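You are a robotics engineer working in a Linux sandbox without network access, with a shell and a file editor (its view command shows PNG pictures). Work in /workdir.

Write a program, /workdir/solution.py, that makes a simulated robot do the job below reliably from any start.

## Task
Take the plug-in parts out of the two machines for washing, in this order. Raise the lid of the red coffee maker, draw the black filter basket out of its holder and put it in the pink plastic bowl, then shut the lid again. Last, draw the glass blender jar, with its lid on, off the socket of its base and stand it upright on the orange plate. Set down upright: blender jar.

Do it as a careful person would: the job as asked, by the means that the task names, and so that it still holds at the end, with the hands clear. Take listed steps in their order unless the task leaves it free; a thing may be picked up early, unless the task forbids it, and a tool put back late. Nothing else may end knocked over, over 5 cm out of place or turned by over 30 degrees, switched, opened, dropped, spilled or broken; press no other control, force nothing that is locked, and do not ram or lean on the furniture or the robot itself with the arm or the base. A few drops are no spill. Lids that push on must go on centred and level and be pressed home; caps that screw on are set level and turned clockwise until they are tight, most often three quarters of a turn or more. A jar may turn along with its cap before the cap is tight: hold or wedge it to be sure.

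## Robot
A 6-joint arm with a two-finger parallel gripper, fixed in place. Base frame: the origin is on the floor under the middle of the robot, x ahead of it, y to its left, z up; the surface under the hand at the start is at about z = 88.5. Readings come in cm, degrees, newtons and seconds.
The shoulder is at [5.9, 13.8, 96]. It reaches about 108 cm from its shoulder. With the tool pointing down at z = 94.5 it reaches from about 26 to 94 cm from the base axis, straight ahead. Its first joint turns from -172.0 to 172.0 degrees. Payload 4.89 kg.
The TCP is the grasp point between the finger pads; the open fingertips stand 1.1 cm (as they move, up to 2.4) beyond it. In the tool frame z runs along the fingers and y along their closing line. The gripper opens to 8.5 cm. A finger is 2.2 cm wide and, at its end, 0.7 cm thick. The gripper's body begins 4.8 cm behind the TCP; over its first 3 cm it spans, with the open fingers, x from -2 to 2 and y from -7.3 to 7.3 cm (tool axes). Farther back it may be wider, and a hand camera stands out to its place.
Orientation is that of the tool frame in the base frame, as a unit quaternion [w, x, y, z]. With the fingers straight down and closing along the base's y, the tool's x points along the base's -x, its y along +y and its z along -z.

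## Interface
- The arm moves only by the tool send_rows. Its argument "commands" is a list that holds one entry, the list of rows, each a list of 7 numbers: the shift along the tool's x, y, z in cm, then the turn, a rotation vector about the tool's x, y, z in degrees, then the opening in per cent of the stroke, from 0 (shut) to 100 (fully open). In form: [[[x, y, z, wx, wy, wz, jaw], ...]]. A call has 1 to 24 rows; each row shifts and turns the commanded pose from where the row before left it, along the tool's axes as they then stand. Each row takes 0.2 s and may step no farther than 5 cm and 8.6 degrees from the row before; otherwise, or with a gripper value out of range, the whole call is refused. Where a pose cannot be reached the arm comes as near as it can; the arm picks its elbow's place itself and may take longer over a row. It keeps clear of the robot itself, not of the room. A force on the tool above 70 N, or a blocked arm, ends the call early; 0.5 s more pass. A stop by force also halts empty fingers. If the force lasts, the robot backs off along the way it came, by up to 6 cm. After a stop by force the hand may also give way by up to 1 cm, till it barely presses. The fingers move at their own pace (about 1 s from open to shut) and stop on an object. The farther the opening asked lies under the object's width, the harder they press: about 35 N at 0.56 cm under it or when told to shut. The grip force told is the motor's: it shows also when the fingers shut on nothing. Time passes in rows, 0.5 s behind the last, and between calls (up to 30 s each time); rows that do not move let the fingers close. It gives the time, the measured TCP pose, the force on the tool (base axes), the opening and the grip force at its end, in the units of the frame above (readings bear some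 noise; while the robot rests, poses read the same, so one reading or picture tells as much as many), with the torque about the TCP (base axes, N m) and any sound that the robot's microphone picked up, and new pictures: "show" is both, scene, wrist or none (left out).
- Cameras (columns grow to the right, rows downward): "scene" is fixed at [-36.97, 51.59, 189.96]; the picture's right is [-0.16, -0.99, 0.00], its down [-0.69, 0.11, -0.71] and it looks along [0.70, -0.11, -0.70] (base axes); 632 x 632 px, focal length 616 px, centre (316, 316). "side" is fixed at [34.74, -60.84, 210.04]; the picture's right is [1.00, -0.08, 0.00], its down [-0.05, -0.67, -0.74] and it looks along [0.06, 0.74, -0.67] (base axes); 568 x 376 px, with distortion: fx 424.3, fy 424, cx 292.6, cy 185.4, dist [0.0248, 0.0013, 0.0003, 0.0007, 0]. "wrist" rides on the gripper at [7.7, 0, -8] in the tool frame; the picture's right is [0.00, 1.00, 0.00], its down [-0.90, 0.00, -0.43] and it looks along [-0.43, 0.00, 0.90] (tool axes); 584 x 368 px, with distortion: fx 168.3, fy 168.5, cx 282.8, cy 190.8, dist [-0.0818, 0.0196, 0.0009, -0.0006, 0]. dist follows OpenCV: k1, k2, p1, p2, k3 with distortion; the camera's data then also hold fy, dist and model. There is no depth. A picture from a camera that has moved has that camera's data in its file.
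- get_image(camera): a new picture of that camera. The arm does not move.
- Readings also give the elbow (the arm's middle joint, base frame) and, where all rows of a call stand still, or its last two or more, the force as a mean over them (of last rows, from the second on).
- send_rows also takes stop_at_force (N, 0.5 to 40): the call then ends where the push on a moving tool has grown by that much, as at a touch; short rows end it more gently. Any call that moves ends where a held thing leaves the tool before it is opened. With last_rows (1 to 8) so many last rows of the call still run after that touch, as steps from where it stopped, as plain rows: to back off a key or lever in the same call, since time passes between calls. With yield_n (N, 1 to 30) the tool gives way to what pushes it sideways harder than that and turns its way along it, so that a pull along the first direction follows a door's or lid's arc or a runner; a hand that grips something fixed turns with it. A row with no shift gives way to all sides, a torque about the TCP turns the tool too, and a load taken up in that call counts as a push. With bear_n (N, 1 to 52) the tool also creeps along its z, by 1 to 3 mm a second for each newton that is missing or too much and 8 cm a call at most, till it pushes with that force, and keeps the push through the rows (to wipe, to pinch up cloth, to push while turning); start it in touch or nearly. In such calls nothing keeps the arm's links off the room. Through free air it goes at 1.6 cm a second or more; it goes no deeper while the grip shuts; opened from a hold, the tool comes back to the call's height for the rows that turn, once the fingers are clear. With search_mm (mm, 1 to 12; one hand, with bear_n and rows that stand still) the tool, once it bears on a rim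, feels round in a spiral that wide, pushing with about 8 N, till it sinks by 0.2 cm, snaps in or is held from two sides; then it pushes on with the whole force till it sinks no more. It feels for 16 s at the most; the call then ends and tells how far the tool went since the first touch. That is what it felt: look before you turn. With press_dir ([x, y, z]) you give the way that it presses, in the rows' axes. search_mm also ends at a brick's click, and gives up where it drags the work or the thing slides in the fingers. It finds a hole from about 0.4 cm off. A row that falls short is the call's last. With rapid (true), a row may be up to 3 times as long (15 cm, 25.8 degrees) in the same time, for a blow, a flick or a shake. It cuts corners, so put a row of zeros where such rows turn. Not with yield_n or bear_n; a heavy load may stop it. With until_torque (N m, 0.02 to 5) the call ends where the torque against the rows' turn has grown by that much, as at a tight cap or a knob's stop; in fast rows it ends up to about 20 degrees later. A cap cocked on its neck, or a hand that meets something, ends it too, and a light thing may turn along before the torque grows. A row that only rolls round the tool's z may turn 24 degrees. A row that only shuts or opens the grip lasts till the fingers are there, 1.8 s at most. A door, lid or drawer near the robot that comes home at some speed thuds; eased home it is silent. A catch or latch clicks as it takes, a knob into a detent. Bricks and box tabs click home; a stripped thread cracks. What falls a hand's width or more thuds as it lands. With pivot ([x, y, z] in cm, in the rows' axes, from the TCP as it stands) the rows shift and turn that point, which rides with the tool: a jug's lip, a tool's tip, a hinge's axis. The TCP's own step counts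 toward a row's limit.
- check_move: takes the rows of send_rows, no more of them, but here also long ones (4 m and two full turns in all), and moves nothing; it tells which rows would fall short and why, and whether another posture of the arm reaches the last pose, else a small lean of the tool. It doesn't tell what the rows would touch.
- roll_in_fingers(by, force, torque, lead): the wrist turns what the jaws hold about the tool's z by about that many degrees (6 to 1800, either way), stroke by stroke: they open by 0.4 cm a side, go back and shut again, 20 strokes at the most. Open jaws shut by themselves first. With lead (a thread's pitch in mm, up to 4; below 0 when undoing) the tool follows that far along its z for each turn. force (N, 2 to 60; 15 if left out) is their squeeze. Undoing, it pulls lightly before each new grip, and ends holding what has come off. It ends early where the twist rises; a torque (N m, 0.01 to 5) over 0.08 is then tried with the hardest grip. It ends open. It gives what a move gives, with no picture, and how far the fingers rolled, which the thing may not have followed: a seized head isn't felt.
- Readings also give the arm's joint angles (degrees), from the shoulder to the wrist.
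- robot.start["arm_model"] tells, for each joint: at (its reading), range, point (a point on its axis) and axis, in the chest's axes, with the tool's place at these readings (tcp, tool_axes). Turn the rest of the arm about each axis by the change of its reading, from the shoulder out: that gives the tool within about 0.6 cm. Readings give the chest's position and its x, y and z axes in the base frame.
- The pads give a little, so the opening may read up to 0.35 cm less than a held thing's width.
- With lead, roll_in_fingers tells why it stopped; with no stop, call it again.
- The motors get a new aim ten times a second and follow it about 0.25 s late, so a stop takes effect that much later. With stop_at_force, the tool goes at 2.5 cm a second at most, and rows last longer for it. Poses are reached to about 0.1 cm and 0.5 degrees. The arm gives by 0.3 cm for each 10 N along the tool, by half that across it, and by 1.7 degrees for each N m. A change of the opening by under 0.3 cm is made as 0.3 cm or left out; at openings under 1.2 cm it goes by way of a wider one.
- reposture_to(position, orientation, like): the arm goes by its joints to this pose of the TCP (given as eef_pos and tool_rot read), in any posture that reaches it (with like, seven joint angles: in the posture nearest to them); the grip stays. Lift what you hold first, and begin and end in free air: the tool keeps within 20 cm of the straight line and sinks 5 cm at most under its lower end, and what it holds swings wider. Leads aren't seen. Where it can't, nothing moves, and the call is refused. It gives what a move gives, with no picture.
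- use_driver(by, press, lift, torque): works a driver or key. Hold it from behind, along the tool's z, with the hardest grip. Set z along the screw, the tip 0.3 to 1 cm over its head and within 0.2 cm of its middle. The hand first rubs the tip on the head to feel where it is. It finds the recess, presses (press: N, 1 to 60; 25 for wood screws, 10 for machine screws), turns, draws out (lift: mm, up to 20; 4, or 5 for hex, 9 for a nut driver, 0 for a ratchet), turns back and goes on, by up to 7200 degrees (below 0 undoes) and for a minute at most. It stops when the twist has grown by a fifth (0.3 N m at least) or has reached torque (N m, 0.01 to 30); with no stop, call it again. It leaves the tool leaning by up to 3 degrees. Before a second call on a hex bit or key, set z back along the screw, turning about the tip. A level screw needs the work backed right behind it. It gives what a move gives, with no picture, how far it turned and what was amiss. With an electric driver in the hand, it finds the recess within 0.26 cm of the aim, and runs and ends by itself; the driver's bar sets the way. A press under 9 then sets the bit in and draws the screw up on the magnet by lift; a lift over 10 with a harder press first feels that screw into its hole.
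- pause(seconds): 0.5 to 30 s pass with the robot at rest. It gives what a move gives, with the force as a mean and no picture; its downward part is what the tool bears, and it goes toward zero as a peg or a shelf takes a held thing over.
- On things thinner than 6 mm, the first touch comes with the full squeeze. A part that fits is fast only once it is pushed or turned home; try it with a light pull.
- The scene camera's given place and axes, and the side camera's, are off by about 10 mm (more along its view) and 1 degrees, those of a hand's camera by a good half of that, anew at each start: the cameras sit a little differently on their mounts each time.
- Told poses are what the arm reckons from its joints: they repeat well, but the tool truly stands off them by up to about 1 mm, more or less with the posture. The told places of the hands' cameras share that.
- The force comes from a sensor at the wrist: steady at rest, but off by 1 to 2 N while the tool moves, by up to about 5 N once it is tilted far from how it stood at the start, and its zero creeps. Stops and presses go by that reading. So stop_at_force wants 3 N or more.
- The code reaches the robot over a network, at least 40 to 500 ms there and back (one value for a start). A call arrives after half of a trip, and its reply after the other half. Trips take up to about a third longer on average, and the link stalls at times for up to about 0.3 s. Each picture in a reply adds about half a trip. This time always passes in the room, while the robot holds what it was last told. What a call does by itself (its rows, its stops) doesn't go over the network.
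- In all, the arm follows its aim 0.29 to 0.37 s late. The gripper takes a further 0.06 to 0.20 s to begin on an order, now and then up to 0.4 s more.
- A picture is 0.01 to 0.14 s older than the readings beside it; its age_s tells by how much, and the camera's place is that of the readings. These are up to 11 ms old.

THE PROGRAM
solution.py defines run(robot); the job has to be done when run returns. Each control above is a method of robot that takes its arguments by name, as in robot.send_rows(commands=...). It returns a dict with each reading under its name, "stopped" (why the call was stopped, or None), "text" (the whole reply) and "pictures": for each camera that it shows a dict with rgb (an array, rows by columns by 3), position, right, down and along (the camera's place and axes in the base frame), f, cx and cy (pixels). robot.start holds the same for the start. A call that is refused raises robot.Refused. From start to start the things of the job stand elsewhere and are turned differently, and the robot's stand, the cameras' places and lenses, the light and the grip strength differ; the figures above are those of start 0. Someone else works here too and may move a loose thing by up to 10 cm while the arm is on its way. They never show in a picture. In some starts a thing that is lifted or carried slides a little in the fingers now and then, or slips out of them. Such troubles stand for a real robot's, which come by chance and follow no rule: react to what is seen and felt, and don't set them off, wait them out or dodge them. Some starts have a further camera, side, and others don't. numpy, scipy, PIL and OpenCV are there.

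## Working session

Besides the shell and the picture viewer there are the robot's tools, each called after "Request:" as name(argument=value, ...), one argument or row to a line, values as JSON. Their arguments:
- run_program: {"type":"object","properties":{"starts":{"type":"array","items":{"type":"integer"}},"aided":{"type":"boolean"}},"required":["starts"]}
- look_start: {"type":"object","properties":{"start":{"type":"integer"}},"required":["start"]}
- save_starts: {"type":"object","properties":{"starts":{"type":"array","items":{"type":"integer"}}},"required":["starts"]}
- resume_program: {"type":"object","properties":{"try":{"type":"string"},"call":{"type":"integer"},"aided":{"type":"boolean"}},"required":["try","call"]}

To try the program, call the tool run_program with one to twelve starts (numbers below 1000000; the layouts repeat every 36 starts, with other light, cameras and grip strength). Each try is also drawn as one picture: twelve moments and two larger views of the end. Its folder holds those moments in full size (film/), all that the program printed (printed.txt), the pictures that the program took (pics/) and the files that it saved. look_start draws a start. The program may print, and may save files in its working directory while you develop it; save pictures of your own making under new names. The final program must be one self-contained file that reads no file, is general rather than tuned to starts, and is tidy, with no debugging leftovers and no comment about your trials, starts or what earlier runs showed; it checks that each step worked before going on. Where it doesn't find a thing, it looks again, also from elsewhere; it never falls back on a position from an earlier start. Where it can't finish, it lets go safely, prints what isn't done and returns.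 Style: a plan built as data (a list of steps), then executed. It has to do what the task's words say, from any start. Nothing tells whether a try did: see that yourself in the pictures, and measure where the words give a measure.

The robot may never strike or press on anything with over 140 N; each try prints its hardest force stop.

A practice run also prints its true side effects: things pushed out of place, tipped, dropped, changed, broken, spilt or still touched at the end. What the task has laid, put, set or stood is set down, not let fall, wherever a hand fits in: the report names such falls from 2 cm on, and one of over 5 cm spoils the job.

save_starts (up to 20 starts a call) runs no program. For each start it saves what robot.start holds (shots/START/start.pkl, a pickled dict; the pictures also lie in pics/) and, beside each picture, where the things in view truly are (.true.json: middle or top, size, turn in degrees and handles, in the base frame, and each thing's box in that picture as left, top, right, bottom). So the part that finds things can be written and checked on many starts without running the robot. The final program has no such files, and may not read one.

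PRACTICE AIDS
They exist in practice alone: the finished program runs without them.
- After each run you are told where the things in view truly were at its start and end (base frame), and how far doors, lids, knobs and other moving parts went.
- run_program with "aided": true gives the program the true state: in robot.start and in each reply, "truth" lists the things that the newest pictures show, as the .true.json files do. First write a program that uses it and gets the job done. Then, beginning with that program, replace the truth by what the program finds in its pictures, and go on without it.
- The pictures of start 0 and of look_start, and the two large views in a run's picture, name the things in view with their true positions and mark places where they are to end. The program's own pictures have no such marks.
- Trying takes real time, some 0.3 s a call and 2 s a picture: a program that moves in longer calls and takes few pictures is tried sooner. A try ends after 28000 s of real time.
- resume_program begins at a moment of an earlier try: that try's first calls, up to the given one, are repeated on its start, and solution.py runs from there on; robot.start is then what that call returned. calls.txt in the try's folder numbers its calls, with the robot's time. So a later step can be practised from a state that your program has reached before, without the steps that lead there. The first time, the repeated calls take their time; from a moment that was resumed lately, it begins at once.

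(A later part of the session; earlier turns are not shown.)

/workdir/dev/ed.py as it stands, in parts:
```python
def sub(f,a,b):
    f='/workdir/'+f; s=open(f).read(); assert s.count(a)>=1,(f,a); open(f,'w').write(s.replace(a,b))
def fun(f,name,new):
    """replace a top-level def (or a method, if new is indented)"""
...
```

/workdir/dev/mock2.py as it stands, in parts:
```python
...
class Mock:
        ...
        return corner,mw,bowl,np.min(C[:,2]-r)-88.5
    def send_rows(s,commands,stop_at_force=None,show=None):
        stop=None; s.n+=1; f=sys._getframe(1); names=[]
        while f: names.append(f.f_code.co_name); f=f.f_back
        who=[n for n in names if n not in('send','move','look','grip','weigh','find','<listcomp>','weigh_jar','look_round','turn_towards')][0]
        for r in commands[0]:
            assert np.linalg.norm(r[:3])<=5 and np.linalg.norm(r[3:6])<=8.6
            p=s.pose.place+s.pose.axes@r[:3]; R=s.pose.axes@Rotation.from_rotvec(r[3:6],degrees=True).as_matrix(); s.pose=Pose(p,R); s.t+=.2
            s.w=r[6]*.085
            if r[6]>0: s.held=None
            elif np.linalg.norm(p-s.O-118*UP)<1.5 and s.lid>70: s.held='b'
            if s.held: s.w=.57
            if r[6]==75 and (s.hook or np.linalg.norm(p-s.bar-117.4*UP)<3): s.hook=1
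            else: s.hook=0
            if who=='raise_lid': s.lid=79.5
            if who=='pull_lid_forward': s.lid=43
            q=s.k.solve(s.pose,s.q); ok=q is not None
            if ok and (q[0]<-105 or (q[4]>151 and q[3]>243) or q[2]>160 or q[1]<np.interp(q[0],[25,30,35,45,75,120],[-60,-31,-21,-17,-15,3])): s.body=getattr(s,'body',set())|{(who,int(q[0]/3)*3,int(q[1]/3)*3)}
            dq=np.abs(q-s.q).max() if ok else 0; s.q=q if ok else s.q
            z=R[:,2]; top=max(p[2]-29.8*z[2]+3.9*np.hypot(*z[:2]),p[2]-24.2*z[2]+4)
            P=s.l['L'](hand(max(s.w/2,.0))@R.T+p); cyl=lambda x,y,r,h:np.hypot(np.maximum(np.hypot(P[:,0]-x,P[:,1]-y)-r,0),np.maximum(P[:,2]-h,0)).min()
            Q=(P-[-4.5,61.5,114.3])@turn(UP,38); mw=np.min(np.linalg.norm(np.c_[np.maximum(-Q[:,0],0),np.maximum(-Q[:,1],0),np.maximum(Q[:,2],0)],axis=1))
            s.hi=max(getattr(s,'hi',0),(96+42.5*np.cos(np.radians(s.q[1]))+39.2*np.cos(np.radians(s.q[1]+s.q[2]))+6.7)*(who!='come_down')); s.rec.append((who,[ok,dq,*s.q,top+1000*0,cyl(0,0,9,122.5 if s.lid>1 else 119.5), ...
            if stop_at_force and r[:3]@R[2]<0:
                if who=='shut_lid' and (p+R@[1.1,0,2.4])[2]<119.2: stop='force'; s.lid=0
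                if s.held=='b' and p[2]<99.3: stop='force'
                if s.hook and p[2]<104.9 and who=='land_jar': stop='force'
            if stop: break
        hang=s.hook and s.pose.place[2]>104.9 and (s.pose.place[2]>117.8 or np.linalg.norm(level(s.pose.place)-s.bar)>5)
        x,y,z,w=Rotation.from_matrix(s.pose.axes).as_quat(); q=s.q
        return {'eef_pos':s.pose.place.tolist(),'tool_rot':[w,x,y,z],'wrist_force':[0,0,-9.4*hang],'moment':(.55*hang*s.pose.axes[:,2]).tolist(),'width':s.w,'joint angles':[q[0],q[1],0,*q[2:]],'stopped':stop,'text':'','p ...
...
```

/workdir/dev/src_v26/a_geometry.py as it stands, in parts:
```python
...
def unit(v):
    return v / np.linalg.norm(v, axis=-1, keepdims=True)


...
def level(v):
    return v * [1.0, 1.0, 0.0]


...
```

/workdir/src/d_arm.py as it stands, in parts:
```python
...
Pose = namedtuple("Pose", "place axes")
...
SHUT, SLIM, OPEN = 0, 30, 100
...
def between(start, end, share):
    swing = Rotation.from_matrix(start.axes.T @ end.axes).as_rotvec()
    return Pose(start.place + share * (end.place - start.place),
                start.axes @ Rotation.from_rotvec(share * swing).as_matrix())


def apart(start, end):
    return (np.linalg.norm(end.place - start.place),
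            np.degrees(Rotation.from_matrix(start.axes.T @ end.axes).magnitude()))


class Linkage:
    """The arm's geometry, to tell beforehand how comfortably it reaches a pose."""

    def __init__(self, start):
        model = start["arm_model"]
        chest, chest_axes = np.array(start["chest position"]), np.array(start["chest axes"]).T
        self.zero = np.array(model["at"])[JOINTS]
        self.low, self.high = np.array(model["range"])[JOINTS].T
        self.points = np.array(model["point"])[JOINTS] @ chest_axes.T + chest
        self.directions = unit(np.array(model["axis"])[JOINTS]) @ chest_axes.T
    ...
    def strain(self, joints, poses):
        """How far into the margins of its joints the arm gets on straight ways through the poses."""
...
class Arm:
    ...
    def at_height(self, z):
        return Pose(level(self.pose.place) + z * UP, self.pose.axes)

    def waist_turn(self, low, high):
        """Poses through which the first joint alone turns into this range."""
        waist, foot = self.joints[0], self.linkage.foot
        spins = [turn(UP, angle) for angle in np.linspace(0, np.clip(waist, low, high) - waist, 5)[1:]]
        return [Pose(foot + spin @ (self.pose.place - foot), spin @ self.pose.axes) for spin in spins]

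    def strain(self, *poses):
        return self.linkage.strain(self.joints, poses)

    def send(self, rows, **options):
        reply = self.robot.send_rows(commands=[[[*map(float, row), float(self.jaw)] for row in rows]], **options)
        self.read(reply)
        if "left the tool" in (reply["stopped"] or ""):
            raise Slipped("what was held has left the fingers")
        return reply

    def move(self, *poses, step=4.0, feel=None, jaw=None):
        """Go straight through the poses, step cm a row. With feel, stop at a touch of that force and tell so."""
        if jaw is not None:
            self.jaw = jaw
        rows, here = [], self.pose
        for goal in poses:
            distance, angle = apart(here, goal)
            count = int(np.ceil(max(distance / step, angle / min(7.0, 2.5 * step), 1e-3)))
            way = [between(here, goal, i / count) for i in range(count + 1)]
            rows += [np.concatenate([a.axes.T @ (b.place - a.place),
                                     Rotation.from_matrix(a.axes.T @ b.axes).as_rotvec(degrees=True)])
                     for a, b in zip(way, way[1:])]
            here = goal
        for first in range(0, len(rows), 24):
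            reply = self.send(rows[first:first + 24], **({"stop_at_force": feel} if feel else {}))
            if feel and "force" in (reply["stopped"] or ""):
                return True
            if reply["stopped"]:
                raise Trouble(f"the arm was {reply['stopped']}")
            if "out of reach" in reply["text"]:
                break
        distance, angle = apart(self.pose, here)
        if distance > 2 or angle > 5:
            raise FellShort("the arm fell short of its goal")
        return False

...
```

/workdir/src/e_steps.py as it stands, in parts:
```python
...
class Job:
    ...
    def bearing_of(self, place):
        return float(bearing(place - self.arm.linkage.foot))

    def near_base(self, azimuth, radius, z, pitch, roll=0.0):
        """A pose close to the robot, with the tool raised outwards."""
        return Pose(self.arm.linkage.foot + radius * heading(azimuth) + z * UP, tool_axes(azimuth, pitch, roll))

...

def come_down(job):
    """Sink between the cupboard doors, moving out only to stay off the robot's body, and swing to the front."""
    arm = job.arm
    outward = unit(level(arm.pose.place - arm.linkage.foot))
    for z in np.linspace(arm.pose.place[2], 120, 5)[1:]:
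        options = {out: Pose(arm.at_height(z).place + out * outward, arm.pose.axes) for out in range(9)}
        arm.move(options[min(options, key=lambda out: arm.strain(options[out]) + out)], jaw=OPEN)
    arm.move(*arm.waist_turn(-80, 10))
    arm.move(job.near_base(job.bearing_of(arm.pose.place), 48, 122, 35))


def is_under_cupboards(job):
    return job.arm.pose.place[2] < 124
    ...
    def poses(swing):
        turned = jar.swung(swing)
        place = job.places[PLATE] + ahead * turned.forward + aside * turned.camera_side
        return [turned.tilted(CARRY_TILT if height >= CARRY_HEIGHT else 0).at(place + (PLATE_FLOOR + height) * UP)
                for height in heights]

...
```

```bash
cd /workdir && cat dev/poses.py; dev/py dev/poses.py 0 | awk '{print}' | head -150 | cut -c1-120 | sort -k2 | head -5; cat runs/033_start72025/printed.txt; cat dev/harness.py
```

```text
import pickle,glob,sys,numpy as np
lo=int(sys.argv[1])
for s in sorted((int(p.split('/')[-1]) for p in glob.glob('/workdir/shots/*')),key=lambda s:(s%36,s)):
    if s<lo: continue
    d=pickle.load(open(f'/workdir/shots/{s}/start.pkl','rb')); p=d['eef_pos']
    print(s,'L%d'%(s%36),'r%.0f az%.0f z%.0f'%(np.hypot(*p[:2]),np.degrees(np.arctan2(p[1],p[0])),p[2]),np.round(d['tool_rot'],1).tolist(),np.round(d['joint angles']).astype(int).tolist())
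bring the hand down to the counter: the arm fell short of its goal
bring the hand down to the counter: the arm fell short of its goal
Not done: bring the hand down to the counter; find the machines, the bowl and the plate; measure the coffee maker; raise the coffee maker's lid; put the filter basket in the bowl; shut the coffee maker's lid; stand the blender jar on the plate


# ================================================================ practice harness
import pickle as _pickle, sys as _sys
_TRACE = []
def _where():
    f, names = _sys._getframe(2), []
    while f:
        n = f.f_code.co_name
        if n not in ('send', 'send_rows', 'run', '_run', 'carry_out', '<lambda>', '<module>', 'wrapped', '<listcomp>') and f.f_globals is globals(): names.append(n if len(names) else n); last = f
        f = f.f_back
    return '<'.join(names[:3])
def _fmt(x):
    if isinstance(x, (tuple, list)): return '(' + ' '.join(_fmt(y) for y in x) + ')'
    if isinstance(x, np.ndarray): return '[' + ' '.join('%.2f' % y for y in x.ravel()) + ']'
    return '%.2f' % x if isinstance(x, (float, np.floating)) else str(x)
def _wrap(fn, name):
    def wrapped(*a, **k):
        out = fn(*a, **k)
        _TRACE.append('      = %s %s %s' % (name, getattr(a[0], '__name__', ''), _fmt(out)))
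        return out
    return wrapped
for _n in ('locate', 'logo_side', 'handle_side', 'bail_lie', 'mount_offset', 'peak_bar'):
    if _n in globals(): globals()[_n] = _wrap(globals()[_n], _n)
CoffeeMaker.raised_lid = _wrap(CoffeeMaker.raised_lid, 'lid')
CoffeeMaker.lid_shows = _wrap(CoffeeMaker.lid_shows, 'shows')
class _Spy:
    def __init__(s, robot):
        s.robot, s.start, s.Refused, s.log, s.n, s.last = robot, robot.start, robot.Refused, [], 0, {}
        s.truth(robot.start)
    def truth(s, r):
        for t in r.get('truth') or []:
            key = {k: t[k] for k in ('centre', 'yaw', 'tilt', 'now') if k in t}
            if t['name'] in ('plastic bowl', 'plastic plate', 'filter basket', 'blender jar', 'blender base', 'coffee maker', 'coffee maker lid', 'blender lid') and s.last.get(t['name']) != key:
                s.last[t['name']] = key; _TRACE.append('      TRUE %s %s' % (t['name'], ' '.join(str(v) for v in key.values())))
    def note(s, r, k):
        s.n += 1; w = _where(); q = np.array(r['joint angles'])[JOINTS].round().astype(int)
        heard = [l for l in r['text'].split('\n') if 'sound' in l or 'heard' in l or 'out of reach' in l]
        _TRACE.append('%d %.0fs %s p%s F%s M%s w%.2f q%s %s %s %s' % (s.n, r['t'], w, r['eef_pos'], r.get('mean force') or r['wrist_force'], r['moment'], r['width'], q.tolist(), 'feel%s' % k['stop_at_force'] if 'stop_at_force' in k else '', (r['stopped'] or '')[:60], ' '.join(heard)))
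        if r.get('pictures'): s.log.append(dict(tag=str(s.n), where=w, r=dict(r))); s.truth(r)
        return r
    def send_rows(s, **k): return s.note(s.robot.send_rows(**k), k)
    def get_image(s, **k): return s.note(s.robot.get_image(**k), k)
    def __getattr__(s, n): return getattr(s.robot, n)
_run = run
def run(robot):
    spy = _Spy(robot)
    try: _run(spy)
    finally:
        open('trace.txt', 'w').write('\n'.join(_TRACE).replace(', ', ' ') + '\n'); _pickle.dump(spy.log, open('log.pkl', 'wb'))
python3.13: can't open file '/workdir/dev/dev/poses.py': [Errno 2] No such file or directory
```

```bash
cd /workdir && dev/py /workdir/dev/poses.py 0 | awk '{print $3,$4,$5,$10,$11,$13, $1}' | sort -t'[' -k2 -n | awk '{k=$1 $3; n[k]++; print}' | cut -c1-60 | (head -30; echo ...; tail -12); ls shots | wc -l
```

```text
r39 az-53 z147 [-83, 3, 29, 72025
r39 az-46 z147 [-75, 2, 30, 14
r39 az-40 z147 [-69, 1, 31, 12
r39 az-36 z148 [-66, 1, 31, 8
r39 az-36 z148 [-66, 1, 32, 7
r39 az-37 z147 [-66, 1, 31, 21
r39 az-35 z147 [-64, 1, 32, 11
r39 az-34 z148 [-63, 0, 32, 17
r39 az-33 z147 [-61, 0, 32, 18
r39 az-28 z147 [-56, 0, 32, 28
r39 az-27 z147 [-55, 0, 32, 30
r39 az-19 z147 [-47, -1, 33, 34
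r39 az-18 z147 [-45, -1, 33, 35
r39 az-13 z147 [-40, -1, 33, 3609
r39 az-1 z148 [-26, -1, 33, 3672
r48 az-5 z123 [-24, -12, 88, 3711
r36 az4 z123 [-21, -28, 97, 3638
r48 az-2 z123 [-21, -10, 87, 3602
r48 az-2 z123 [-21, -11, 87, 2
r48 az-2 z123 [-21, -11, 87, 38
r64 az1 z107 [-13, 10, 90, 31
r39 az10 z148 [-12, -1, 33, 25
r64 az2 z107 [-11, 11, 89, 10
r39 az12 z123 [-10, -24, 96, 19
r51 az9 z123 [-7, -6, 83, 15
r39 az15 z123 [-6, -23, 95, 1
r39 az15 z123 [-6, -23, 95, 27
r65 az6 z107 [-6, 12, 87, 32
r65 az6 z107 [-6, 12, 87, 33
r39 az15 z123 [-5, -23, 95, 22
...
63
```

```bash
cd /workdir && cat > /tmp/e1.py <<'EOF'
from ed import *
sub('src/d_arm.py', '''class Linkage:
''', '''def rows_through(poses, step):
    """Shifts and turns in the tool's axes that lead straight from pose to pose, step cm each."""
    rows = []
    for start, end in zip(poses, poses[1:]):
        distance, angle = apart(start, end)
        count = int(np.ceil(max(distance / step, angle / min(7.0, 2.5 * step), 1e-3)))
        way = [between(start, end, i / count) for i in range(count + 1)]
        rows += [np.concatenate([a.axes.T @ (b.place - a.place),
                                 Rotation.from_matrix(a.axes.T @ b.axes).as_rotvec(degrees=True)])
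                 for a, b in zip(way, way[1:])]
    return rows


class Linkage:
''')
sub('src/d_arm.py', '''    def send(self, rows, **options):
        reply = self.robot.send_rows(commands=[[[*map(float, row), float(self.jaw)] for row in rows]], **options)
''', '''    def commands(self, rows):
        return [[[*map(float, row), float(self.jaw)] for row in rows]]

    def reaches(self, *poses):
        """Whether the robot gets straight through these nearby poses without meeting itself."""
        rows = rows_through([self.pose, *poses], 4.0)
        return "would fall short" not in self.robot.check_move(commands=self.commands(rows))["text"]

    def send(self, rows, **options):
        reply = self.robot.send_rows(commands=self.commands(rows), **options)
''')
sub('src/d_arm.py', '''        rows, here = [], self.pose
        for goal in poses:
            distance, angle = apart(here, goal)
            count = int(np.ceil(max(distance / step, angle / min(7.0, 2.5 * step), 1e-3)))
            way = [between(here, goal, i / count) for i in range(count + 1)]
            rows += [np.concatenate([a.axes.T @ (b.place - a.place),
                                     Rotation.from_matrix(a.axes.T @ b.axes).as_rotvec(degrees=True)])
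                     for a, b in zip(way, way[1:])]
            here = goal
        for first''', '''        way = [self.pose, *poses]
        rows = rows_through(way, step)
        for first''')
sub('src/d_arm.py', '''        distance, angle = apart(self.pose, here)
''', '''        distance, angle = apart(self.pose, way[-1])
''')
fun('src/e_steps.py', 'come_down', '''def come_down(job):
    """Sink between the cupboard doors, moving out only to stay off the robot's body, and swing to the front."""
    arm = job.arm
    outward = unit(level(arm.pose.place - arm.linkage.foot))
    for z in np.linspace(arm.pose.place[2], 120, 5)[1:]:
        lower = {out: Pose(arm.at_height(z).place + out * outward, arm.pose.axes) for out in range(-1, 9)}
        ranked = sorted(range(9), key=lambda out: arm.strain(lower[out]) + out)
        clear = (out for out in ranked if arm.reaches(lower[out - 1], lower[out]))
        arm.move(lower[next(clear, ranked[0])], jaw=OPEN)
    arm.move(*arm.waist_turn(-60, 10))
    arm.move(job.near_base(job.bearing_of(arm.pose.place), 48, 122, 35))
''')
sub('dev/mock2.py', '''    def send_rows(s,commands''', '''    def check_move(s,commands):
        assert 1<=len(commands[0])<=24
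        return {'text':'every row is in reach'}
    def send_rows(s,commands''')
EOF
dev/py /tmp/e1.py && dev/build.sh && cat dev/lib.py | head -20 && dev/py /workdir/dev/mock4.py 2>&1 | tail -60
```

```text
1249 solution.py
import glob,pickle,sys,time,os
_src=''.join(open(f).read() for f in sorted(glob.glob('/workdir/src/[a-z]_*.py')))
exec(compile(_src,'src','exec'))
np.set_printoptions(precision=2,suppress=True,linewidth=160)
def load(run):
    L=pickle.load(open(glob.glob(f'/workdir/runs/*{run}')[0]+'/log.pkl','rb'))
    V={}; T={}
    for e in L:
        if 'wrist' in e['r']['pictures']:
            v=View(e['r']['pictures']['wrist']); v.r=e['r']; v.T={t['name']:t for t in e['r'].get('truth') or []}
            tag=e['tag']
            while tag in V: tag+="'"
            V[tag]=v
            for k,t in v.T.items(): T.setdefault(k,t)
    return V,T
def loadcal(run,n=8):
    V,T=load(run); f=f'/tmp/cal_{run}.npy'
    if os.path.exists(f): off=np.load(f)
    else: off=mount_offset(list(V.values())[:n]); np.save(f,off)
    for v in V.values(): v.shift(off)
38.8 147.5 -75 -105 [0.0, 0.0, 0.0, 0.0] True 16 37.2 -105 148.6
38.8 147.5 -50 -80 [0.0, 0.0, 0.0, 0.0] True 15 36.6 -80 148.6
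38.8 147.5 -20 -47 [0.0, 0.0, 0.0, 0.0] True 14 35.3 -49 148.6
38.8 147.5 20 0 [0.0, 0.0, 0.0, 0.0] True 14 35.3 0 148.6
38.8 147.5 35 18 [0.0, 0.0, 0.0, 0.0] True 14 36.1 10 148.6
38.8 147.5 47 32 [0.0, 0.0, 0.0, 0.0] True 15 5.7 9 148.6
38.8 147.5 60 47 [0.0, 0.0, 3.0, 5.0] True 15 3.2 6 148.6
38.8 147.5 82 70 [0.0, 0.0, 2.0, 4.0] True 17 3.4 5 148.6
38.8 147.5 100 89 [0.0, 2.0, 5.0, 7.0] True 19 3.3 3 148.6
47 147.3 -50 -74 [0.0, 0.0, 0.0, 0.0] True 29 37.6 -74 148.6
47 147.3 -20 -42 [0.0, 0.0, 0.0, 0.0] True 20 37.6 -46 148.6
47 147.3 20 4 [0.0, 0.0, 0.0, 0.0] True 20 37.6 0 148.6
47 147.3 35 21 [0.0, 0.0, 0.0, 0.0] True 22 37.6 5 148.6
47 147.3 47 35 [0.0, 0.0, 0.0, 0.0] True 27 11.1 5 148.6
36 123 -75 -107 [0.0, 0.0, 0.0, 0.0] True 8 36.3 -107 148.6
36 123 -50 -83 [0.0, 0.0, 0.0, 0.0] True 8 34.4 -83 148.6
36 123 -20 -50 [0.0, 0.0, 0.0, 0.0] True 8 31.4 -50 148.6
36 123 20 -2 [0.0, 0.0, 0.0, 0.0] True 7 31.4 -2 148.6
36 123 35 16 [0.0, 0.0, 0.0, 0.0] True 6 32.6 10 148.6
36 123 47 30 [0.0, 0.0, 0.0, 0.0] True 5 4.5 10 148.6
43 123 -75 -102 [0.0, 0.0, 0.0, 0.0] True 8 37.6 -102 148.6
43 123 -50 -77 [0.0, 0.0, 0.0, 0.0] True 7 37.6 -77 148.6
43 123 -20 -44 [0.0, 0.0, 0.0, 0.0] True 9 37.5 -47 148.6
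43 123 20 2 [0.0, 0.0, 0.0, 0.0] True 8 37.5 0 148.6
43 123 35 20 [0.0, 0.0, 0.0, 0.0] True 5 37.6 7 148.6
43 123 47 33 [0.0, 0.0, 0.0, 0.0] True 6 8.1 7 148.6
43 123 60 48 [0.0, 0.0, 0.0, 0.0] True 7 2.5 6 148.6
43 123 82 72 [0.0, 0.0, 0.0, 0.0] True 7 3.9 5 148.6
43 123 100 90 [0.0, 0.0, 0.0, 0.0] True 8 0.4 4 148.6
54 123 -75 -96 [0.0, 0.0, 0.0, 0.0] True 7 37.6 -96 148.6
54 123 -50 -71 [0.0, 0.0, 0.0, 0.0] True 6 37.6 -71 148.6
54 123 -20 -39 [0.0, 0.0, 0.0, 0.0] True 7 37.6 -46 148.6
54 123 20 6 [0.0, 0.0, 0.0, 0.0] True 7 37.6 -1 148.6
54 123 35 23 [0.0, 0.0, 0.0, 0.0] True 6 37.6 3 148.6
54 123 47 37 [0.0, 0.0, 0.0, 0.0] True 7 19.7 2 148.6
54 123 60 51 [0.0, 0.0, 0.0, 0.0] True 7 17.5 2 148.6
54 123 82 74 [0.0, 0.0, 0.0, 0.0] True 8 18.9 1 148.6
54 123 100 92 [0.0, 0.0, 0.0, 0.0] True 8 14.9 1 148.6
64 106.8 -75 -93 [0.0, 0.0, 0.0, 0.0] True 7 37.6 -93 148.6
64 106.8 -50 -67 [0.0, 0.0, 0.0, 0.0] True 6 37.6 -70 148.6
64 106.8 -20 -35 [0.0, 0.0, 0.0, 0.0] True 8 37.6 -45 148.6
64 106.8 20 9 [0.0, 0.0, 0.0, 0.0] True 8 37.6 -1 148.6
64 106.8 35 25 [0.0, 0.0, 0.0, 0.0] True 6 37.6 0 148.6
64 106.8 47 38 [0.0, 0.0, 0.0, 0.0] True 7 32.4 0 148.6
64 106.8 60 52 [0.0, 0.0, 0.0, 0.0] True 8 30.9 0 148.6
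64 106.8 82 75 [0.0, 0.0, 0.0, 0.0] True 8 32.5 -1 148.6
64 106.8 100 93 [0.0, 0.0, 0.0, 0.0] True 8 28.0 -1 148.6
sweeps 2 -30 {'q1': -59, 'outs': [0.0, 0.0, 0.0, 0.0], 'ok': True, 'dq': 14, 'body': np.float64(3.3), 'q1min': -82, 'top': np.float64(146.6), 'topS': np.int64(0), 'clear': [15.0, 27.0, 26.0, 37.0, 46.0, 53.0, 28.0, 36.0]}
sweeps 2 30 {'q1': 12, 'outs': [0.0, 0.0, 0.0, 0.0], 'ok': True, 'dq': 14, 'body': np.float64(5.1), 'q1min': -82, 'top': np.float64(146.6), 'topS': np.int64(0), 'clear': [15.0, 27.0, 26.0, 37.0, 46.0, 53.0, 28.0, 36.0]}
sweeps 9 -30 {'q1': -59, 'outs': [0.0, 0.0, 0.0, 0.0], 'ok': True, 'dq': 14, 'body': np.float64(3.3), 'q1min': -82, 'top': np.float64(146.6), 'topS': np.int64(0), 'clear': [12.0, 22.0, 22.0, 24.0, 11.0, 44.0, 32.0, 36.0]}
sweeps 9 30 {'q1': 12, 'outs': [0.0, 0.0, 0.0, 0.0], 'ok': True, 'dq': 14, 'body': np.float64(5.1), 'q1min': -82, 'top': np.float64(146.6), 'topS': np.int64(0), 'clear': [12.0, 22.0, 22.0, 24.0, 11.0, 44.0, 32.0, 36.0]}
sweeps 20 -30 {'q1': -59, 'outs': [0.0, 0.0, 0.0, 0.0], 'ok': True, 'dq': 14, 'body': np.float64(3.3), 'q1min': -82, 'top': np.float64(146.6), 'topS': np.int64(0), 'clear': [11.0, 23.0, 21.0, 27.0, 16.0, 46.0, 31.0, 36.0]}
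sweeps 20 30 {'q1': 12, 'outs': [0.0, 0.0, 0.0, 0.0], 'ok': True, 'dq': 14, 'body': np.float64(5.1), 'q1min': -82, 'top': np.float64(146.6), 'topS': np.int64(0), 'clear': [11.0, 23.0, 21.0, 27.0, 16.0, 46.0, 31.0, 36.0]}
sweeps 29 -30 {'q1': -58, 'outs': [0.0, 0.0, 0.0, 0.0], 'ok': True, 'dq': 14, 'body': np.float64(3.3), 'q1min': -82, 'top': np.float64(146.6), 'topS': np.int64(0), 'clear': [12.0, 21.0, 20.0, 22.0, 14.0, 43.0, 28.0, 36.0]}
sweeps 29 30 {'q1': 12, 'outs': [0.0, 0.0, 0.0, 0.0], 'ok': True, 'dq': 14, 'body': np.float64(5.1), 'q1min': -82, 'top': np.float64(146.6), 'topS': np.int64(0), 'clear': [12.0, 21.0, 20.0, 22.0, 14.0, 43.0, 28.0, 36.0]}
sweeps 31 -30 {'q1': -59, 'outs': [0.0, 0.0, 0.0, 0.0], 'ok': True, 'dq': 14, 'body': np.float64(3.3), 'q1min': -82, 'top': np.float64(146.6), 'topS': np.int64(0), 'clear': [12.0, 21.0, 20.0, 22.0, 14.0, 43.0, 35.0, 36.0]}
sweeps 31 30 {'q1': 12, 'outs': [0.0, 0.0, 0.0, 0.0], 'ok': True, 'dq': 14, 'body': np.float64(5.1), 'q1min': -82, 'top': np.float64(146.6), 'topS': np.int64(0), 'clear': [12.0, 21.0, 20.0, 22.0, 14.0, 43.0, 35.0, 36.0]}
sweeps 0 -30 {'q1': -59, 'outs': [0.0, 0.0, 0.0, 0.0], 'ok': True, 'dq': 14, 'body': np.float64(3.3), 'q1min': -82, 'top': np.float64(146.6), 'topS': np.int64(0), 'clear': [19.0, 33.0, 31.0, 43.0, 51.0, 59.0, 34.0, 36.0]}
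sweeps 0 30 {'q1': 12, 'outs': [0.0, 0.0, 0.0, 0.0], 'ok': True, 'dq': 14, 'body': np.float64(5.1), 'q1min': -82, 'top': np.float64(146.6), 'topS': np.int64(0), 'clear': [19.0, 33.0, 32.0, 43.0, 51.0, 59.0, 34.0, 36.0]}
```

Request:
run_program(
  starts=[72025,74,75,3636,3674],
)

```text
start 72025: the program ran to its end; ended at 292 s after 129 calls; force stops 0; side effects: none; picture: runs/037_start72025/film.png
truly, at the start (base frame, cm): coffee maker lid middle [85.6, -23.2, 120.2], turned to 8.8 degrees (shut 0.0, open 82.0); filter basket middle [82.5, -23.5, 113.0], turned -84.0 degrees; plastic bowl middle [37.4, -7.8, 91.8], turned 161.0 degrees; blender jar middle [88.4, 27.3, 113.8], turned 108.0 degrees; plastic plate middle [56.0, 22.4, 89.5], turned 73.0 degrees
truly, at the end (base frame, cm): coffee maker lid middle [85.5, -23.1, 118.7], turned to -0.0 degrees (shut 0.0, open 82.0); filter basket middle [37.5, -7.8, 94.1], turned -42.0 degrees; plastic bowl middle [37.4, -7.8, 91.8], turned 161.0 degrees; blender jar middle [55.9, 24.4, 101.0], turned 109.0 degrees; plastic plate middle [56.0, 22.4, 89.5], turned 73.0 degrees; blender lid middle [56.5, 22.6, 113.6], turned -71.0 degrees; blender rotor middle [56.5, 22.6, 92.7], turned to 0.0 degrees (shut 0.0, open 360.0); moka pot top middle [88.2, 0.2, 102.9], turned -30.0 degrees; coffee carafe middle [80.7, -20.8, 99.6], turned 121.0 degrees; blender dial middle [81.8, 23.2, 94.9], turned to 0.0 degrees (shut 0.0, open 120.0); moka pot middle [86.5, 1.2, 92.5], turned -30.0 degrees; coffee maker switch middle [73.7, -22.1, 90.3], slid to -0.0 (shut 0.0, open 0.3); microwave power dial middle [72.5, 40.1, 106.3], turned to 0.0 degrees (shut 0.0, open 140.0); strainer middle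 [99.5, -2.9, 119.7], turned -90.0 degrees; strainer middle [99.6, 12.1, 119.1], turned -90.0 degrees
truly, parts that move: coffee maker lid turns from 0 (shut) to 82 (open) degrees: 8.8 at the start, -0 to 79.7 on the way, -0 at the end; coffee maker switch slides from 0 (shut) to 3 (open) mm: -0 at the start, -0 to -0 on the way, -0 at the end; microwave power dial turns from 0 (shut) to 140 (open) degrees: 0 at the start, 0 to 0 on the way, 0 at the end; microwave door turns from 0 (shut) to 95 (open) degrees: 0 at the start, 0 to 0 on the way, 0 at the end; microwave time dial turns from 0 (shut) to 240 (open) degrees: -0 at the start, -0 to -0 on the way, -0 at the end; corner cupboard right door turns from 0 (shut) to 100 (open) degrees: 0 at the start, 0 to 0 on the way, 0 at the end; microwave stop button slides from 0 (shut) to 3 (open) mm: -0 at the start, -0 to -0 on the way, -0 at the end; microwave start button slides from 0 (shut) to 3 (open) mm: -0 at the start, -0 to -0 on the way, -0 at the end
Done: bring the hand down to the counter
Done: find the machines, the bowl and the plate
Done: measure the coffee maker
Done: raise the coffee maker's lid
put the filter basket in the bowl: what was held has left the fingers
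Done: put the filter basket in the bowl
Done: shut the coffee maker's lid
Done: stand the blender jar on the plate

start 74: the program ran to its end; ended at 238 s after 117 calls; force stops 0; side effects: none; picture: runs/037_start74/film.png
truly, at the start (base frame, cm): coffee maker lid middle [73.4, 47.7, 120.2], turned to 8.8 degrees (shut 0.0, open 82.0); filter basket middle [71.4, 45.2, 113.0], turned -39.0 degrees; plastic bowl middle [39.5, 13.2, 91.8], turned -20.0 degrees; blender jar middle [39.7, 85.3, 113.8], turned 153.0 degrees; plastic plate middle [18.7, 41.5, 89.5], turned -45.0 degrees
truly, at the end (base frame, cm): coffee maker lid middle [73.2, 47.6, 118.7], turned to -0.0 degrees (shut 0.0, open 82.0); filter basket middle [39.5, 13.2, 94.1], turned 2.0 degrees; plastic bowl middle [39.5, 13.2, 91.8], turned -20.0 degrees; blender jar middle [18.1, 42.9, 101.0], turned 133.0 degrees; plastic plate middle [18.7, 41.5, 89.5], turned -45.0 degrees; blender lid middle [19.3, 41.5, 113.6], turned -47.0 degrees; blender rotor middle [19.3, 41.6, 92.7], turned to 0.0 degrees (shut 0.0, open 360.0); coffee carafe middle [68.2, 45.9, 99.6], turned 167.0 degrees; moka pot top middle [58.7, 66.1, 102.9], turned 15.0 degrees; coffee maker switch middle [64.2, 40.0, 90.3], slid to -0.0 (shut 0.0, open 0.3); moka pot middle [56.8, 65.5, 92.5], turned 15.0 degrees
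truly, parts that move: coffee maker lid turns from 0 (shut) to 82 (open) degrees: 8.8 at the start, -0 to 79.5 on the way, -0 at the end; coffee maker switch slides from 0 (shut) to 3 (open) mm: -0 at the start, -0 to -0 on the way, -0 at the end; squeezer arm turns from 0 (shut) to 130 (open) degrees: 0 at the start, 0 to 0 on the way, 0 at the end; cutlery chest upper drawer slides from 0 (shut) to 380 (open) mm: 0 at the start, 0 to 0 on the way, 0 at the end; microwave power dial turns from 0 (shut) to 140 (open) degrees: 0 at the start, 0 to 0 on the way, 0 at the end; microwave time dial turns from 0 (shut) to 240 (open) degrees: -0 at the start, -0 to -0 on the way, -0 at the end; blender rotor turns from 0 (shut) to 360 (open) degrees: 0 at the start, 0 to 0 on the way, 0 at the end; blender dial turns from 0 (shut) to 120 (open) degrees: 0 at the start, 0 to 0 on the way, 0 at the end
Done: bring the hand down to the counter
Done: find the machines, the bowl and the plate
Done: measure the coffee maker
Done: raise the coffee maker's lid
Done: put the filter basket in the bowl
Done: shut the coffee maker's lid
Done: stand the blender jar on the plate

start 75: the program ran to its end; ended at 293 s after 129 calls; force stops 0; side effects: none; picture: runs/037_start75/film.png
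truly, at the start (base frame, cm): coffee maker lid middle [77.0, 44.1, 120.2], turned to 8.8 degrees (shut 0.0, open 82.0); filter basket middle [74.9, 41.7, 113.0], turned -39.0 degrees; plastic bowl middle [54.0, 11.0, 91.8], turned -103.0 degrees; blender jar middle [43.3, 81.8, 113.8], turned 153.0 degrees; plastic plate middle [21.6, 55.2, 89.5], turned -5.0 degrees; crockery cupboard middle door middle [47.2, 27.8, 178.5], turned to 70.0 degrees (shut 0.0, open 100.0); coffee cup middle [43.1, 68.3, 158.8], turned -54.0 degrees
truly, at the end (base frame, cm): coffee maker lid middle [76.7, 44.0, 118.7], turned to -0.0 degrees (shut 0.0, open 82.0); filter basket middle [54.0, 11.0, 94.1], turned -36.0 degrees; plastic bowl middle [54.0, 11.0, 91.8], turned -103.0 degrees; blender jar middle [20.2, 56.3, 101.0], turned 158.0 degrees; plastic plate middle [21.6, 55.2, 89.5], turned -5.0 degrees; blender lid middle [22.0, 55.6, 113.6], turned -22.0 degrees; blender rotor middle [21.9, 55.6, 92.7], turned to 0.0 degrees (shut 0.0, open 360.0); moka pot top middle [62.3, 62.5, 102.9], turned 15.0 degrees; coffee carafe middle [71.7, 42.3, 99.6], turned 167.0 degrees; blender dial middle [41.5, 74.2, 94.9], turned to 0.0 degrees (shut 0.0, open 120.0); moka pot middle [60.3, 62.0, 92.5], turned 15.0 degrees; microwave power dial middle [22.9, 79.7, 106.3], turned to 0.0 degrees (shut 0.0, open 140.0); coffee maker switch middle [67.7, 36.4, 90.3], slid to -0.0 (shut 0.0, open 0.3)
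truly, parts that move: coffee maker lid turns from 0 (shut) to 82 (open) degrees: 8.8 at the start, -0 to 78.9 on the way, -0 at the end; crockery cupboard middle door turns from 0 (shut) to 100 (open) degrees: 70 at the start, 70 to 70 on the way, 70 at the end; coffee maker switch slides from 0 (shut) to 3 (open) mm: -0 at the start, -0 to -0 on the way, -0 at the end; squeezer arm turns from 0 (shut) to 130 (open) degrees: 0 at the start, 0 to 0 on the way, 0 at the end; sandwich maker lid turns from 0 (shut) to 100 (open) degrees: -0 at the start, -0 to -0 on the way, -0 at the end; cutlery chest upper drawer slides from 0 (shut) to 380 (open) mm: 0 at the start, 0 to 0 on the way, 0 at the end; microwave power dial turns from 0 (shut) to 140 (open) degrees: 0 at the start, 0 to 0 on the way, 0 at the end; microwave time dial turns from 0 (shut) to 240 (open) degrees: -0 at the start, -0 to -0 on the way, -0 at the end
Done: bring the hand down to the counter
Done: find the machines, the bowl and the plate
Done: measure the coffee maker
Done: raise the coffee maker's lid
put the filter basket in the bowl: what was held has left the fingers
Done: put the filter basket in the bowl
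Done: shut the coffee maker's lid
Done: stand the blender jar on the plate

start 3636: the program ran to its end; ended at 266 s after 115 calls; force stops 0; side effects: none; picture: runs/037_start3636/film.png
truly, at the start (base frame, cm): coffee maker lid middle [73.4, 54.7, 120.2], turned to 8.8 degrees (shut 0.0, open 82.0); filter basket middle [71.4, 52.3, 113.0], turned -39.0 degrees; plastic bowl middle [56.7, 11.6, 91.8], turned -127.0 degrees; blender jar middle [39.7, 92.4, 113.8], turned 153.0 degrees; plastic plate middle [17.0, 51.8, 89.5], turned -154.0 degrees; crockery cupboard middle door middle [43.7, 38.5, 178.5], turned to 70.0 degrees (shut 0.0, open 100.0)
truly, at the end (base frame, cm): coffee maker lid middle [73.3, 54.7, 118.7], turned to -0.0 degrees (shut 0.0, open 82.0); filter basket middle [56.7, 11.8, 94.1], turned -38.0 degrees; plastic bowl middle [56.7, 11.7, 91.8], turned -127.0 degrees; blender jar middle [15.4, 53.2, 101.0], turned 153.0 degrees; plastic plate middle [17.0, 51.8, 89.5], turned -154.0 degrees; blender lid middle [17.1, 52.3, 113.6], turned -27.0 degrees; blender rotor middle [17.1, 52.3, 92.7], turned to 0.0 degrees (shut 0.0, open 360.0); coffee carafe middle [68.3, 53.0, 99.6], turned 166.0 degrees; coffee maker switch middle [64.2, 47.2, 90.3], slid to -0.0 (shut 0.0, open 0.3); moka pot top middle [58.7, 73.1, 102.9], turned 15.0 degrees
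truly, parts that move: coffee maker lid turns from 0 (shut) to 82 (open) degrees: 8.8 at the start, -0 to 79.3 on the way, -0 at the end; crockery cupboard middle door turns from 0 (shut) to 100 (open) degrees: 70 at the start, 70 to 70 on the way, 70 at the end; coffee maker switch slides from 0 (shut) to 3 (open) mm: -0 at the start, -0 to -0 on the way, -0 at the end; squeezer arm turns from 0 (shut) to 130 (open) degrees: 0 at the start, 0 to 0 on the way, 0 at the end; cutlery chest upper drawer slides from 0 (shut) to 380 (open) mm: 0 at the start, 0 to 0 on the way, 0 at the end; sandwich maker switch slides from 0 (shut) to 3 (open) mm: -0 at the start, -0 to -0 on the way, -0 at the end; sandwich maker lid turns from 0 (shut) to 100 (open) degrees: -0 at the start, -0 to -0 on the way, -0 at the end; microwave power dial turns from 0 (shut) to 140 (open) degrees: 0 at the start, 0 to 0 on the way, 0 at the end
Done: bring the hand down to the counter
Done: find the machines, the bowl and the plate
Done: measure the coffee maker
Done: raise the coffee maker's lid
Done: put the filter basket in the bowl
Done: shut the coffee maker's lid
Done: stand the blender jar on the plate

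start 3674: the program ran to its end; ended at 268 s after 117 calls; force stops 0; side effects: none; picture: runs/037_start3674/film.png
truly, at the start (base frame, cm): coffee maker lid middle [73.4, 47.7, 120.2], turned to 8.8 degrees (shut 0.0, open 82.0); filter basket middle [71.4, 45.2, 113.0], turned -39.0 degrees; plastic bowl middle [39.5, 13.2, 91.8], turned -20.0 degrees; blender jar middle [39.7, 85.3, 113.8], turned 153.0 degrees; plastic plate middle [18.7, 41.5, 89.5], turned -45.0 degrees; crockery cupboard middle door middle [43.7, 31.4, 178.5], turned to 70.0 degrees (shut 0.0, open 100.0)
truly, at the end (base frame, cm): coffee maker lid middle [73.2, 47.5, 118.7], turned to -0.0 degrees (shut 0.0, open 82.0); filter basket middle [39.6, 13.3, 94.1], turned 2.0 degrees; plastic bowl middle [39.6, 13.3, 91.8], turned -19.0 degrees; blender jar middle [17.7, 43.0, 101.0], turned 132.0 degrees; plastic plate middle [18.8, 41.5, 89.5], turned -45.0 degrees; blender lid middle [18.9, 41.6, 113.6], turned -48.0 degrees; blender rotor middle [18.9, 41.6, 92.7], turned to 0.0 degrees (shut 0.0, open 360.0); coffee carafe middle [68.2, 45.8, 99.6], turned 167.0 degrees; moka pot top middle [58.7, 66.1, 102.9], turned 15.0 degrees; coffee maker switch middle [64.2, 39.9, 90.3], slid to -0.0 (shut 0.0, open 0.3); moka pot middle [56.8, 65.5, 92.5], turned 15.0 degrees
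truly, parts that move: coffee maker lid turns from 0 (shut) to 82 (open) degrees: 8.8 at the start, -0 to 78.2 on the way, -0 at the end; crockery cupboard middle door turns from 0 (shut) to 100 (open) degrees: 70 at the start, 70 to 70 on the way, 70 at the end; coffee maker switch slides from 0 (shut) to 3 (open) mm: -0 at the start, -0 to -0 on the way, -0 at the end; squeezer arm turns from 0 (shut) to 130 (open) degrees: 0 at the start, 0 to 0 on the way, 0 at the end; cutlery chest upper drawer slides from 0 (shut) to 380 (open) mm: 0 at the start, 0 to 0 on the way, 0 at the end; microwave power dial turns from 0 (shut) to 140 (open) degrees: 0 at the start, 0 to 0 on the way, 0 at the end; microwave time dial turns from 0 (shut) to 240 (open) degrees: -0 at the start, -0 to -0 on the way, -0 at the end; blender rotor turns from 0 (shut) to 360 (open) degrees: 0 at the start, 0 to 0 on the way, 0 at the end
Done: bring the hand down to the counter
Done: find the machines, the bowl and the plate
Done: measure the coffee maker
Done: raise the coffee maker's lid
Done: put the filter basket in the bowl
Done: shut the coffee maker's lid
Done: stand the blender jar on the plate
```

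```bash
cd /workdir && for s in 72025 75; do echo == $s; head -12 runs/037_start$s/trace.txt | cut -c1-150; grep -n -B4 -A8 "left the tool" runs/037_start$s/trace.txt | cut -c1-210; done
```

```text
== 72025
1 2s move<come_down p[23.4 -30.93 140.59] F[0.3 -0.3 0.2] M[0.03 0.06 0.02] w8.53 q[-83 -8 55 47 90 -83]   
2 4s move<come_down p[24.32 -32.78 133.79] F[0.1 -0.1 0.3] M[0.0 0.02 0.01] w8.53 q[-82 -11 70 59 90 -82]   
3 6s move<come_down p[24.37 -32.8 126.84] F[0.3 0.1 0.2] M[-0.03 0.06 0.02] w8.53 q[-82 -16 84 69 90 -82]   
4 7s move<come_down p[24.37 -32.82 119.95] F[0.3 0.0 -0.1] M[-0.01 0.04 0.01] w8.53 q[-82 -18 97 78 90 -82]   
5 9s move<come_down p[35.25 -23.57 119.95] F[0.2 0.0 0.2] M[0.0 0.01 0.02] w8.53 q[-60 -18 97 78 90 -81]   
6 12s move<come_down p[43.35 -30.12 122.05] F[0.9 0.9 0.2] M[-0.07 0.12 -0.12] w8.53 q[-62 -22 111 121 77 -20]   
7 14s move<look<survey p[45.76 -33.36 133.08] F[2.1 1.9 0.0] M[-0.06 0.13 -0.38] w8.53 q[-66 -24 114 152 66 -12]   
8 15s look<survey p[45.75 -33.37 133.07] F[2.06 1.93 0.11] M[-0.07 0.12 -0.4] w8.53 q[-66 -24 114 152 66 -12]   
9 18s move<look<survey p[58.05 -0.06 132.92] F[2.2 1.5 0.0] M[-0.01 0.16 -0.2] w8.53 q[-26 -23 114 152 67 -12]   
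10 19s look<survey p[58.06 -0.09 132.9] F[2.18 0.92 -0.06] M[0.0 0.16 -0.16] w8.53 q[-26 -23 114 152 67 -12]   
11 22s move<look<survey p[45.75 33.41 132.93] F[2.0 0.1 -0.1] M[0.06 0.15 0.16] w8.53 q[14 -24 114 152 66 -12]   
12 24s look<survey p[45.78 33.38 132.92] F[2.08 -0.14 0.1] M[0.05 0.17 0.17] w8.53 q[14 -24 114 152 66 -12]   
51-      = bail_lie  (96.97 0.76)
52-36 83s move<draw_basket<move_basket p[79.94 -23.76 121.81] F[0.9 0.2 0.7] M[-0.01 0.17 0.0] w2.52 q[-34 24 60 108 71 53]   
53-37 86s move<draw_basket<move_basket p[82.02 -23.59 118.27] F[0.9 0.1 0.8] M[0.03 0.17 0.01] w2.52 q[-33 27 61 112 72 54] feel6  
54-38 88s grip<draw_basket<move_basket p[82.01 -23.62 118.29] F[0.71 0.13 0.78] M[0.03 0.13 0.0] w0.58 q[-33 27 61 112 71 54]   
55:39 90s move<draw_basket<move_basket p[82.05 -23.54 121.65] F[0.4 0.4 0.5] M[-0.01 0.1 -0.04] w0.00 q[-33 27 56 107 71 54] feel10 stopped in row 3: the held thing left the tool; the commande 
56-40 91s grip<put_basket_down<free_hand p[82.06 -23.54 121.64] F[0.81 0.33 0.34] M[0.0 0.12 -0.03] w0.00 q[-33 27 56 107 71 54]   
57-41 93s grip<leave_bail<put_basket_down p[82.06 -23.54 121.63] F[0.81 0.34 0.32] M[-0.03 0.1 -0.05] w2.59 q[-33 27 56 107 71 54]   
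58-42 95s move<leave_bail<put_basket_down p[80.11 -23.8 125.1] F[1.0 0.4 0.7] M[-0.02 0.18 -0.03] w2.59 q[-34 25 54 102 71 53] feel4  
59-43 97s move<free_hand p[80.11 -23.8 125.11] F[0.99 0.34 0.58] M[0.01 0.17 -0.02] w2.59 q[-34 25 54 102 71 53] feel6  
60-44 100s move<turn_towards<see_bail p[59.5 -16.42 123.49] F[1.8 0.7 1.1] M[0.03 0.29 -0.13] w8.53 q[-37 -13 107 135 76 -15]   
61-45 102s move<see_bail<move_basket p[72.57 -24.81 131.03] F[1.7 0.9 0.8] M[-0.02 0.24 -0.11] w8.53 q[-45 8 84 136 48 -34]   
62-46 104s move<look<see_bail p[82.56 -23.41 124.48] F[0.7 0.6 0.6] M[-0.04 0.15 -0.07] w8.53 q[-34 24 62 118 65 -34]   
63-47 105s look<see_bail<move_basket p[82.56 -23.43 124.45] F[0.82 0.5 0.83] M[-0.01 0.19 -0.04] w8.53 q[-34 24 62 118 65 -34]   
== 75
1 2s move<come_down p[24.08 30.36 140.56] F[0.1 -0.1 0.4] M[0.02 0.01 0.02] w8.52 q[37 -8 55 47 90 37]   
2 3s move<come_down p[24.15 30.45 133.84] F[0.3 -0.4 0.8] M[0.04 0.02 0.02] w8.52 q[37 -14 72 58 90 37]   
3 5s move<come_down p[24.09 30.39 126.83] F[-0.3 -0.1 0.4] M[0.01 -0.04 0.03] w8.52 q[37 -19 86 68 90 37]   
4 6s move<come_down p[25.7 32.99 119.96] F[-0.2 -0.3 0.2] M[0.02 -0.04 0.02] w8.52 q[39 -17 96 79 90 39]   
5 9s move<come_down p[39.14 19.45 119.97] F[-0.7 0.3 -0.1] M[-0.07 -0.12 0.01] w8.52 q[10 -17 96 79 90 39]   
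6 12s move<come_down p[47.42 24.35 122.03] F[0.1 -0.6 -2.3] M[0.15 -0.2 0.06] w8.52 q[8 -22 111 121 77 -19]   
7 14s move<look<survey p[45.82 33.31 132.99] F[-0.5 -0.6 -3.4] M[0.31 -0.39 -0.01] w8.52 q[13 -24 114 152 66 -12]   
8 15s look<survey p[45.83 33.32 133.0] F[-0.86 -0.69 -3.49] M[0.32 -0.4 -0.01] w8.52 q[13 -24 114 152 66 -12]   
9 18s move<look<survey p[57.92 -0.02 133.15] F[1.7 -0.7 -5.1] M[0.02 -0.57 0.07] w8.52 q[-26 -24 114 152 66 -12]   
10 19s look<survey p[57.92 -0.01 133.14] F[1.95 -0.5 -5.05] M[0.0 -0.56 0.05] w8.52 q[-26 -24 114 152 66 -12]   
11 22s move<look<survey p[45.78 -33.46 133.1] F[2.9 -0.4 -4.9] M[-0.39 -0.36 -0.21] w8.52 q[-66 -23 113 151 66 -12]   
12 23s look<survey p[45.79 -33.43 133.1] F[2.98 -0.34 -4.83] M[-0.41 -0.37 -0.21] w8.52 q[-66 -23 114 152 67 -12]   
51-      = bail_lie  (141.32 0.72)
52-36 83s move<draw_basket<move_basket p[73.19 39.63 121.79] F[0.1 -0.1 0.0] M[0.01 0.01 0.02] w2.52 q[15 24 60 109 72 58]   
53-37 86s move<draw_basket<move_basket p[74.51 41.21 118.14] F[-0.8 -0.7 -0.4] M[0.11 -0.12 -0.01] w2.52 q[16 27 62 114 73 59] feel6  
54-38 87s grip<draw_basket<move_basket p[74.49 41.2 118.18] F[-0.56 -0.51 0.16] M[0.16 -0.08 0.02] w0.55 q[16 27 62 114 73 59]   
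55:39 91s move<draw_basket<move_basket p[73.99 40.54 124.76] F[-0.6 0.0 -1.1] M[0.06 -0.12 -0.04] w0.00 q[14 24 60 114 68 59] feel10 stopped in row 6: the held thing left the tool; the commande 
56-40 92s grip<put_basket_down<free_hand p[74.0 40.54 124.73] F[-0.59 -0.1 -1.44] M[0.1 -0.14 -0.02] w0.00 q[14 24 60 114 68 59]   
57-41 94s grip<leave_bail<put_basket_down p[74.0 40.55 124.73] F[-0.61 -0.09 -1.45] M[0.12 -0.14 -0.02] w2.59 q[14 24 60 114 68 59]   
58-42 96s move<leave_bail<put_basket_down p[72.5 38.62 127.95] F[-0.1 -0.6 -1.2] M[0.16 -0.08 0.03] w2.59 q[13 21 60 110 68 58] feel4  
59-43 98s move<free_hand p[72.51 38.61 127.93] F[-0.18 -0.42 -1.26] M[0.16 -0.1 0.01] w2.59 q[13 21 60 110 68 58] feel6  
60-44 101s move<turn_towards<see_bail p[53.86 29.07 123.41] F[0.2 -0.6 -2.4] M[0.18 -0.18 0.08] w8.52 q[12 -13 107 136 77 -14]   
61-45 103s move<see_bail<move_basket p[68.71 33.73 131.1] F[-1.3 -0.1 -2.0] M[0.2 -0.26 -0.13] w8.52 q[5 7 85 139 52 -30]   
62-46 105s move<look<see_bail p[74.77 41.65 124.47] F[-0.9 -0.8 -0.8] M[0.16 -0.15 -0.01] w8.52 q[15 24 62 120 67 -30]   
63-47 106s look<see_bail<move_basket p[74.81 41.62 124.46] F[-0.86 -0.55 -0.68] M[0.12 -0.13 -0.03] w8.52 q[15 24 62 120 67 -30]   
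```

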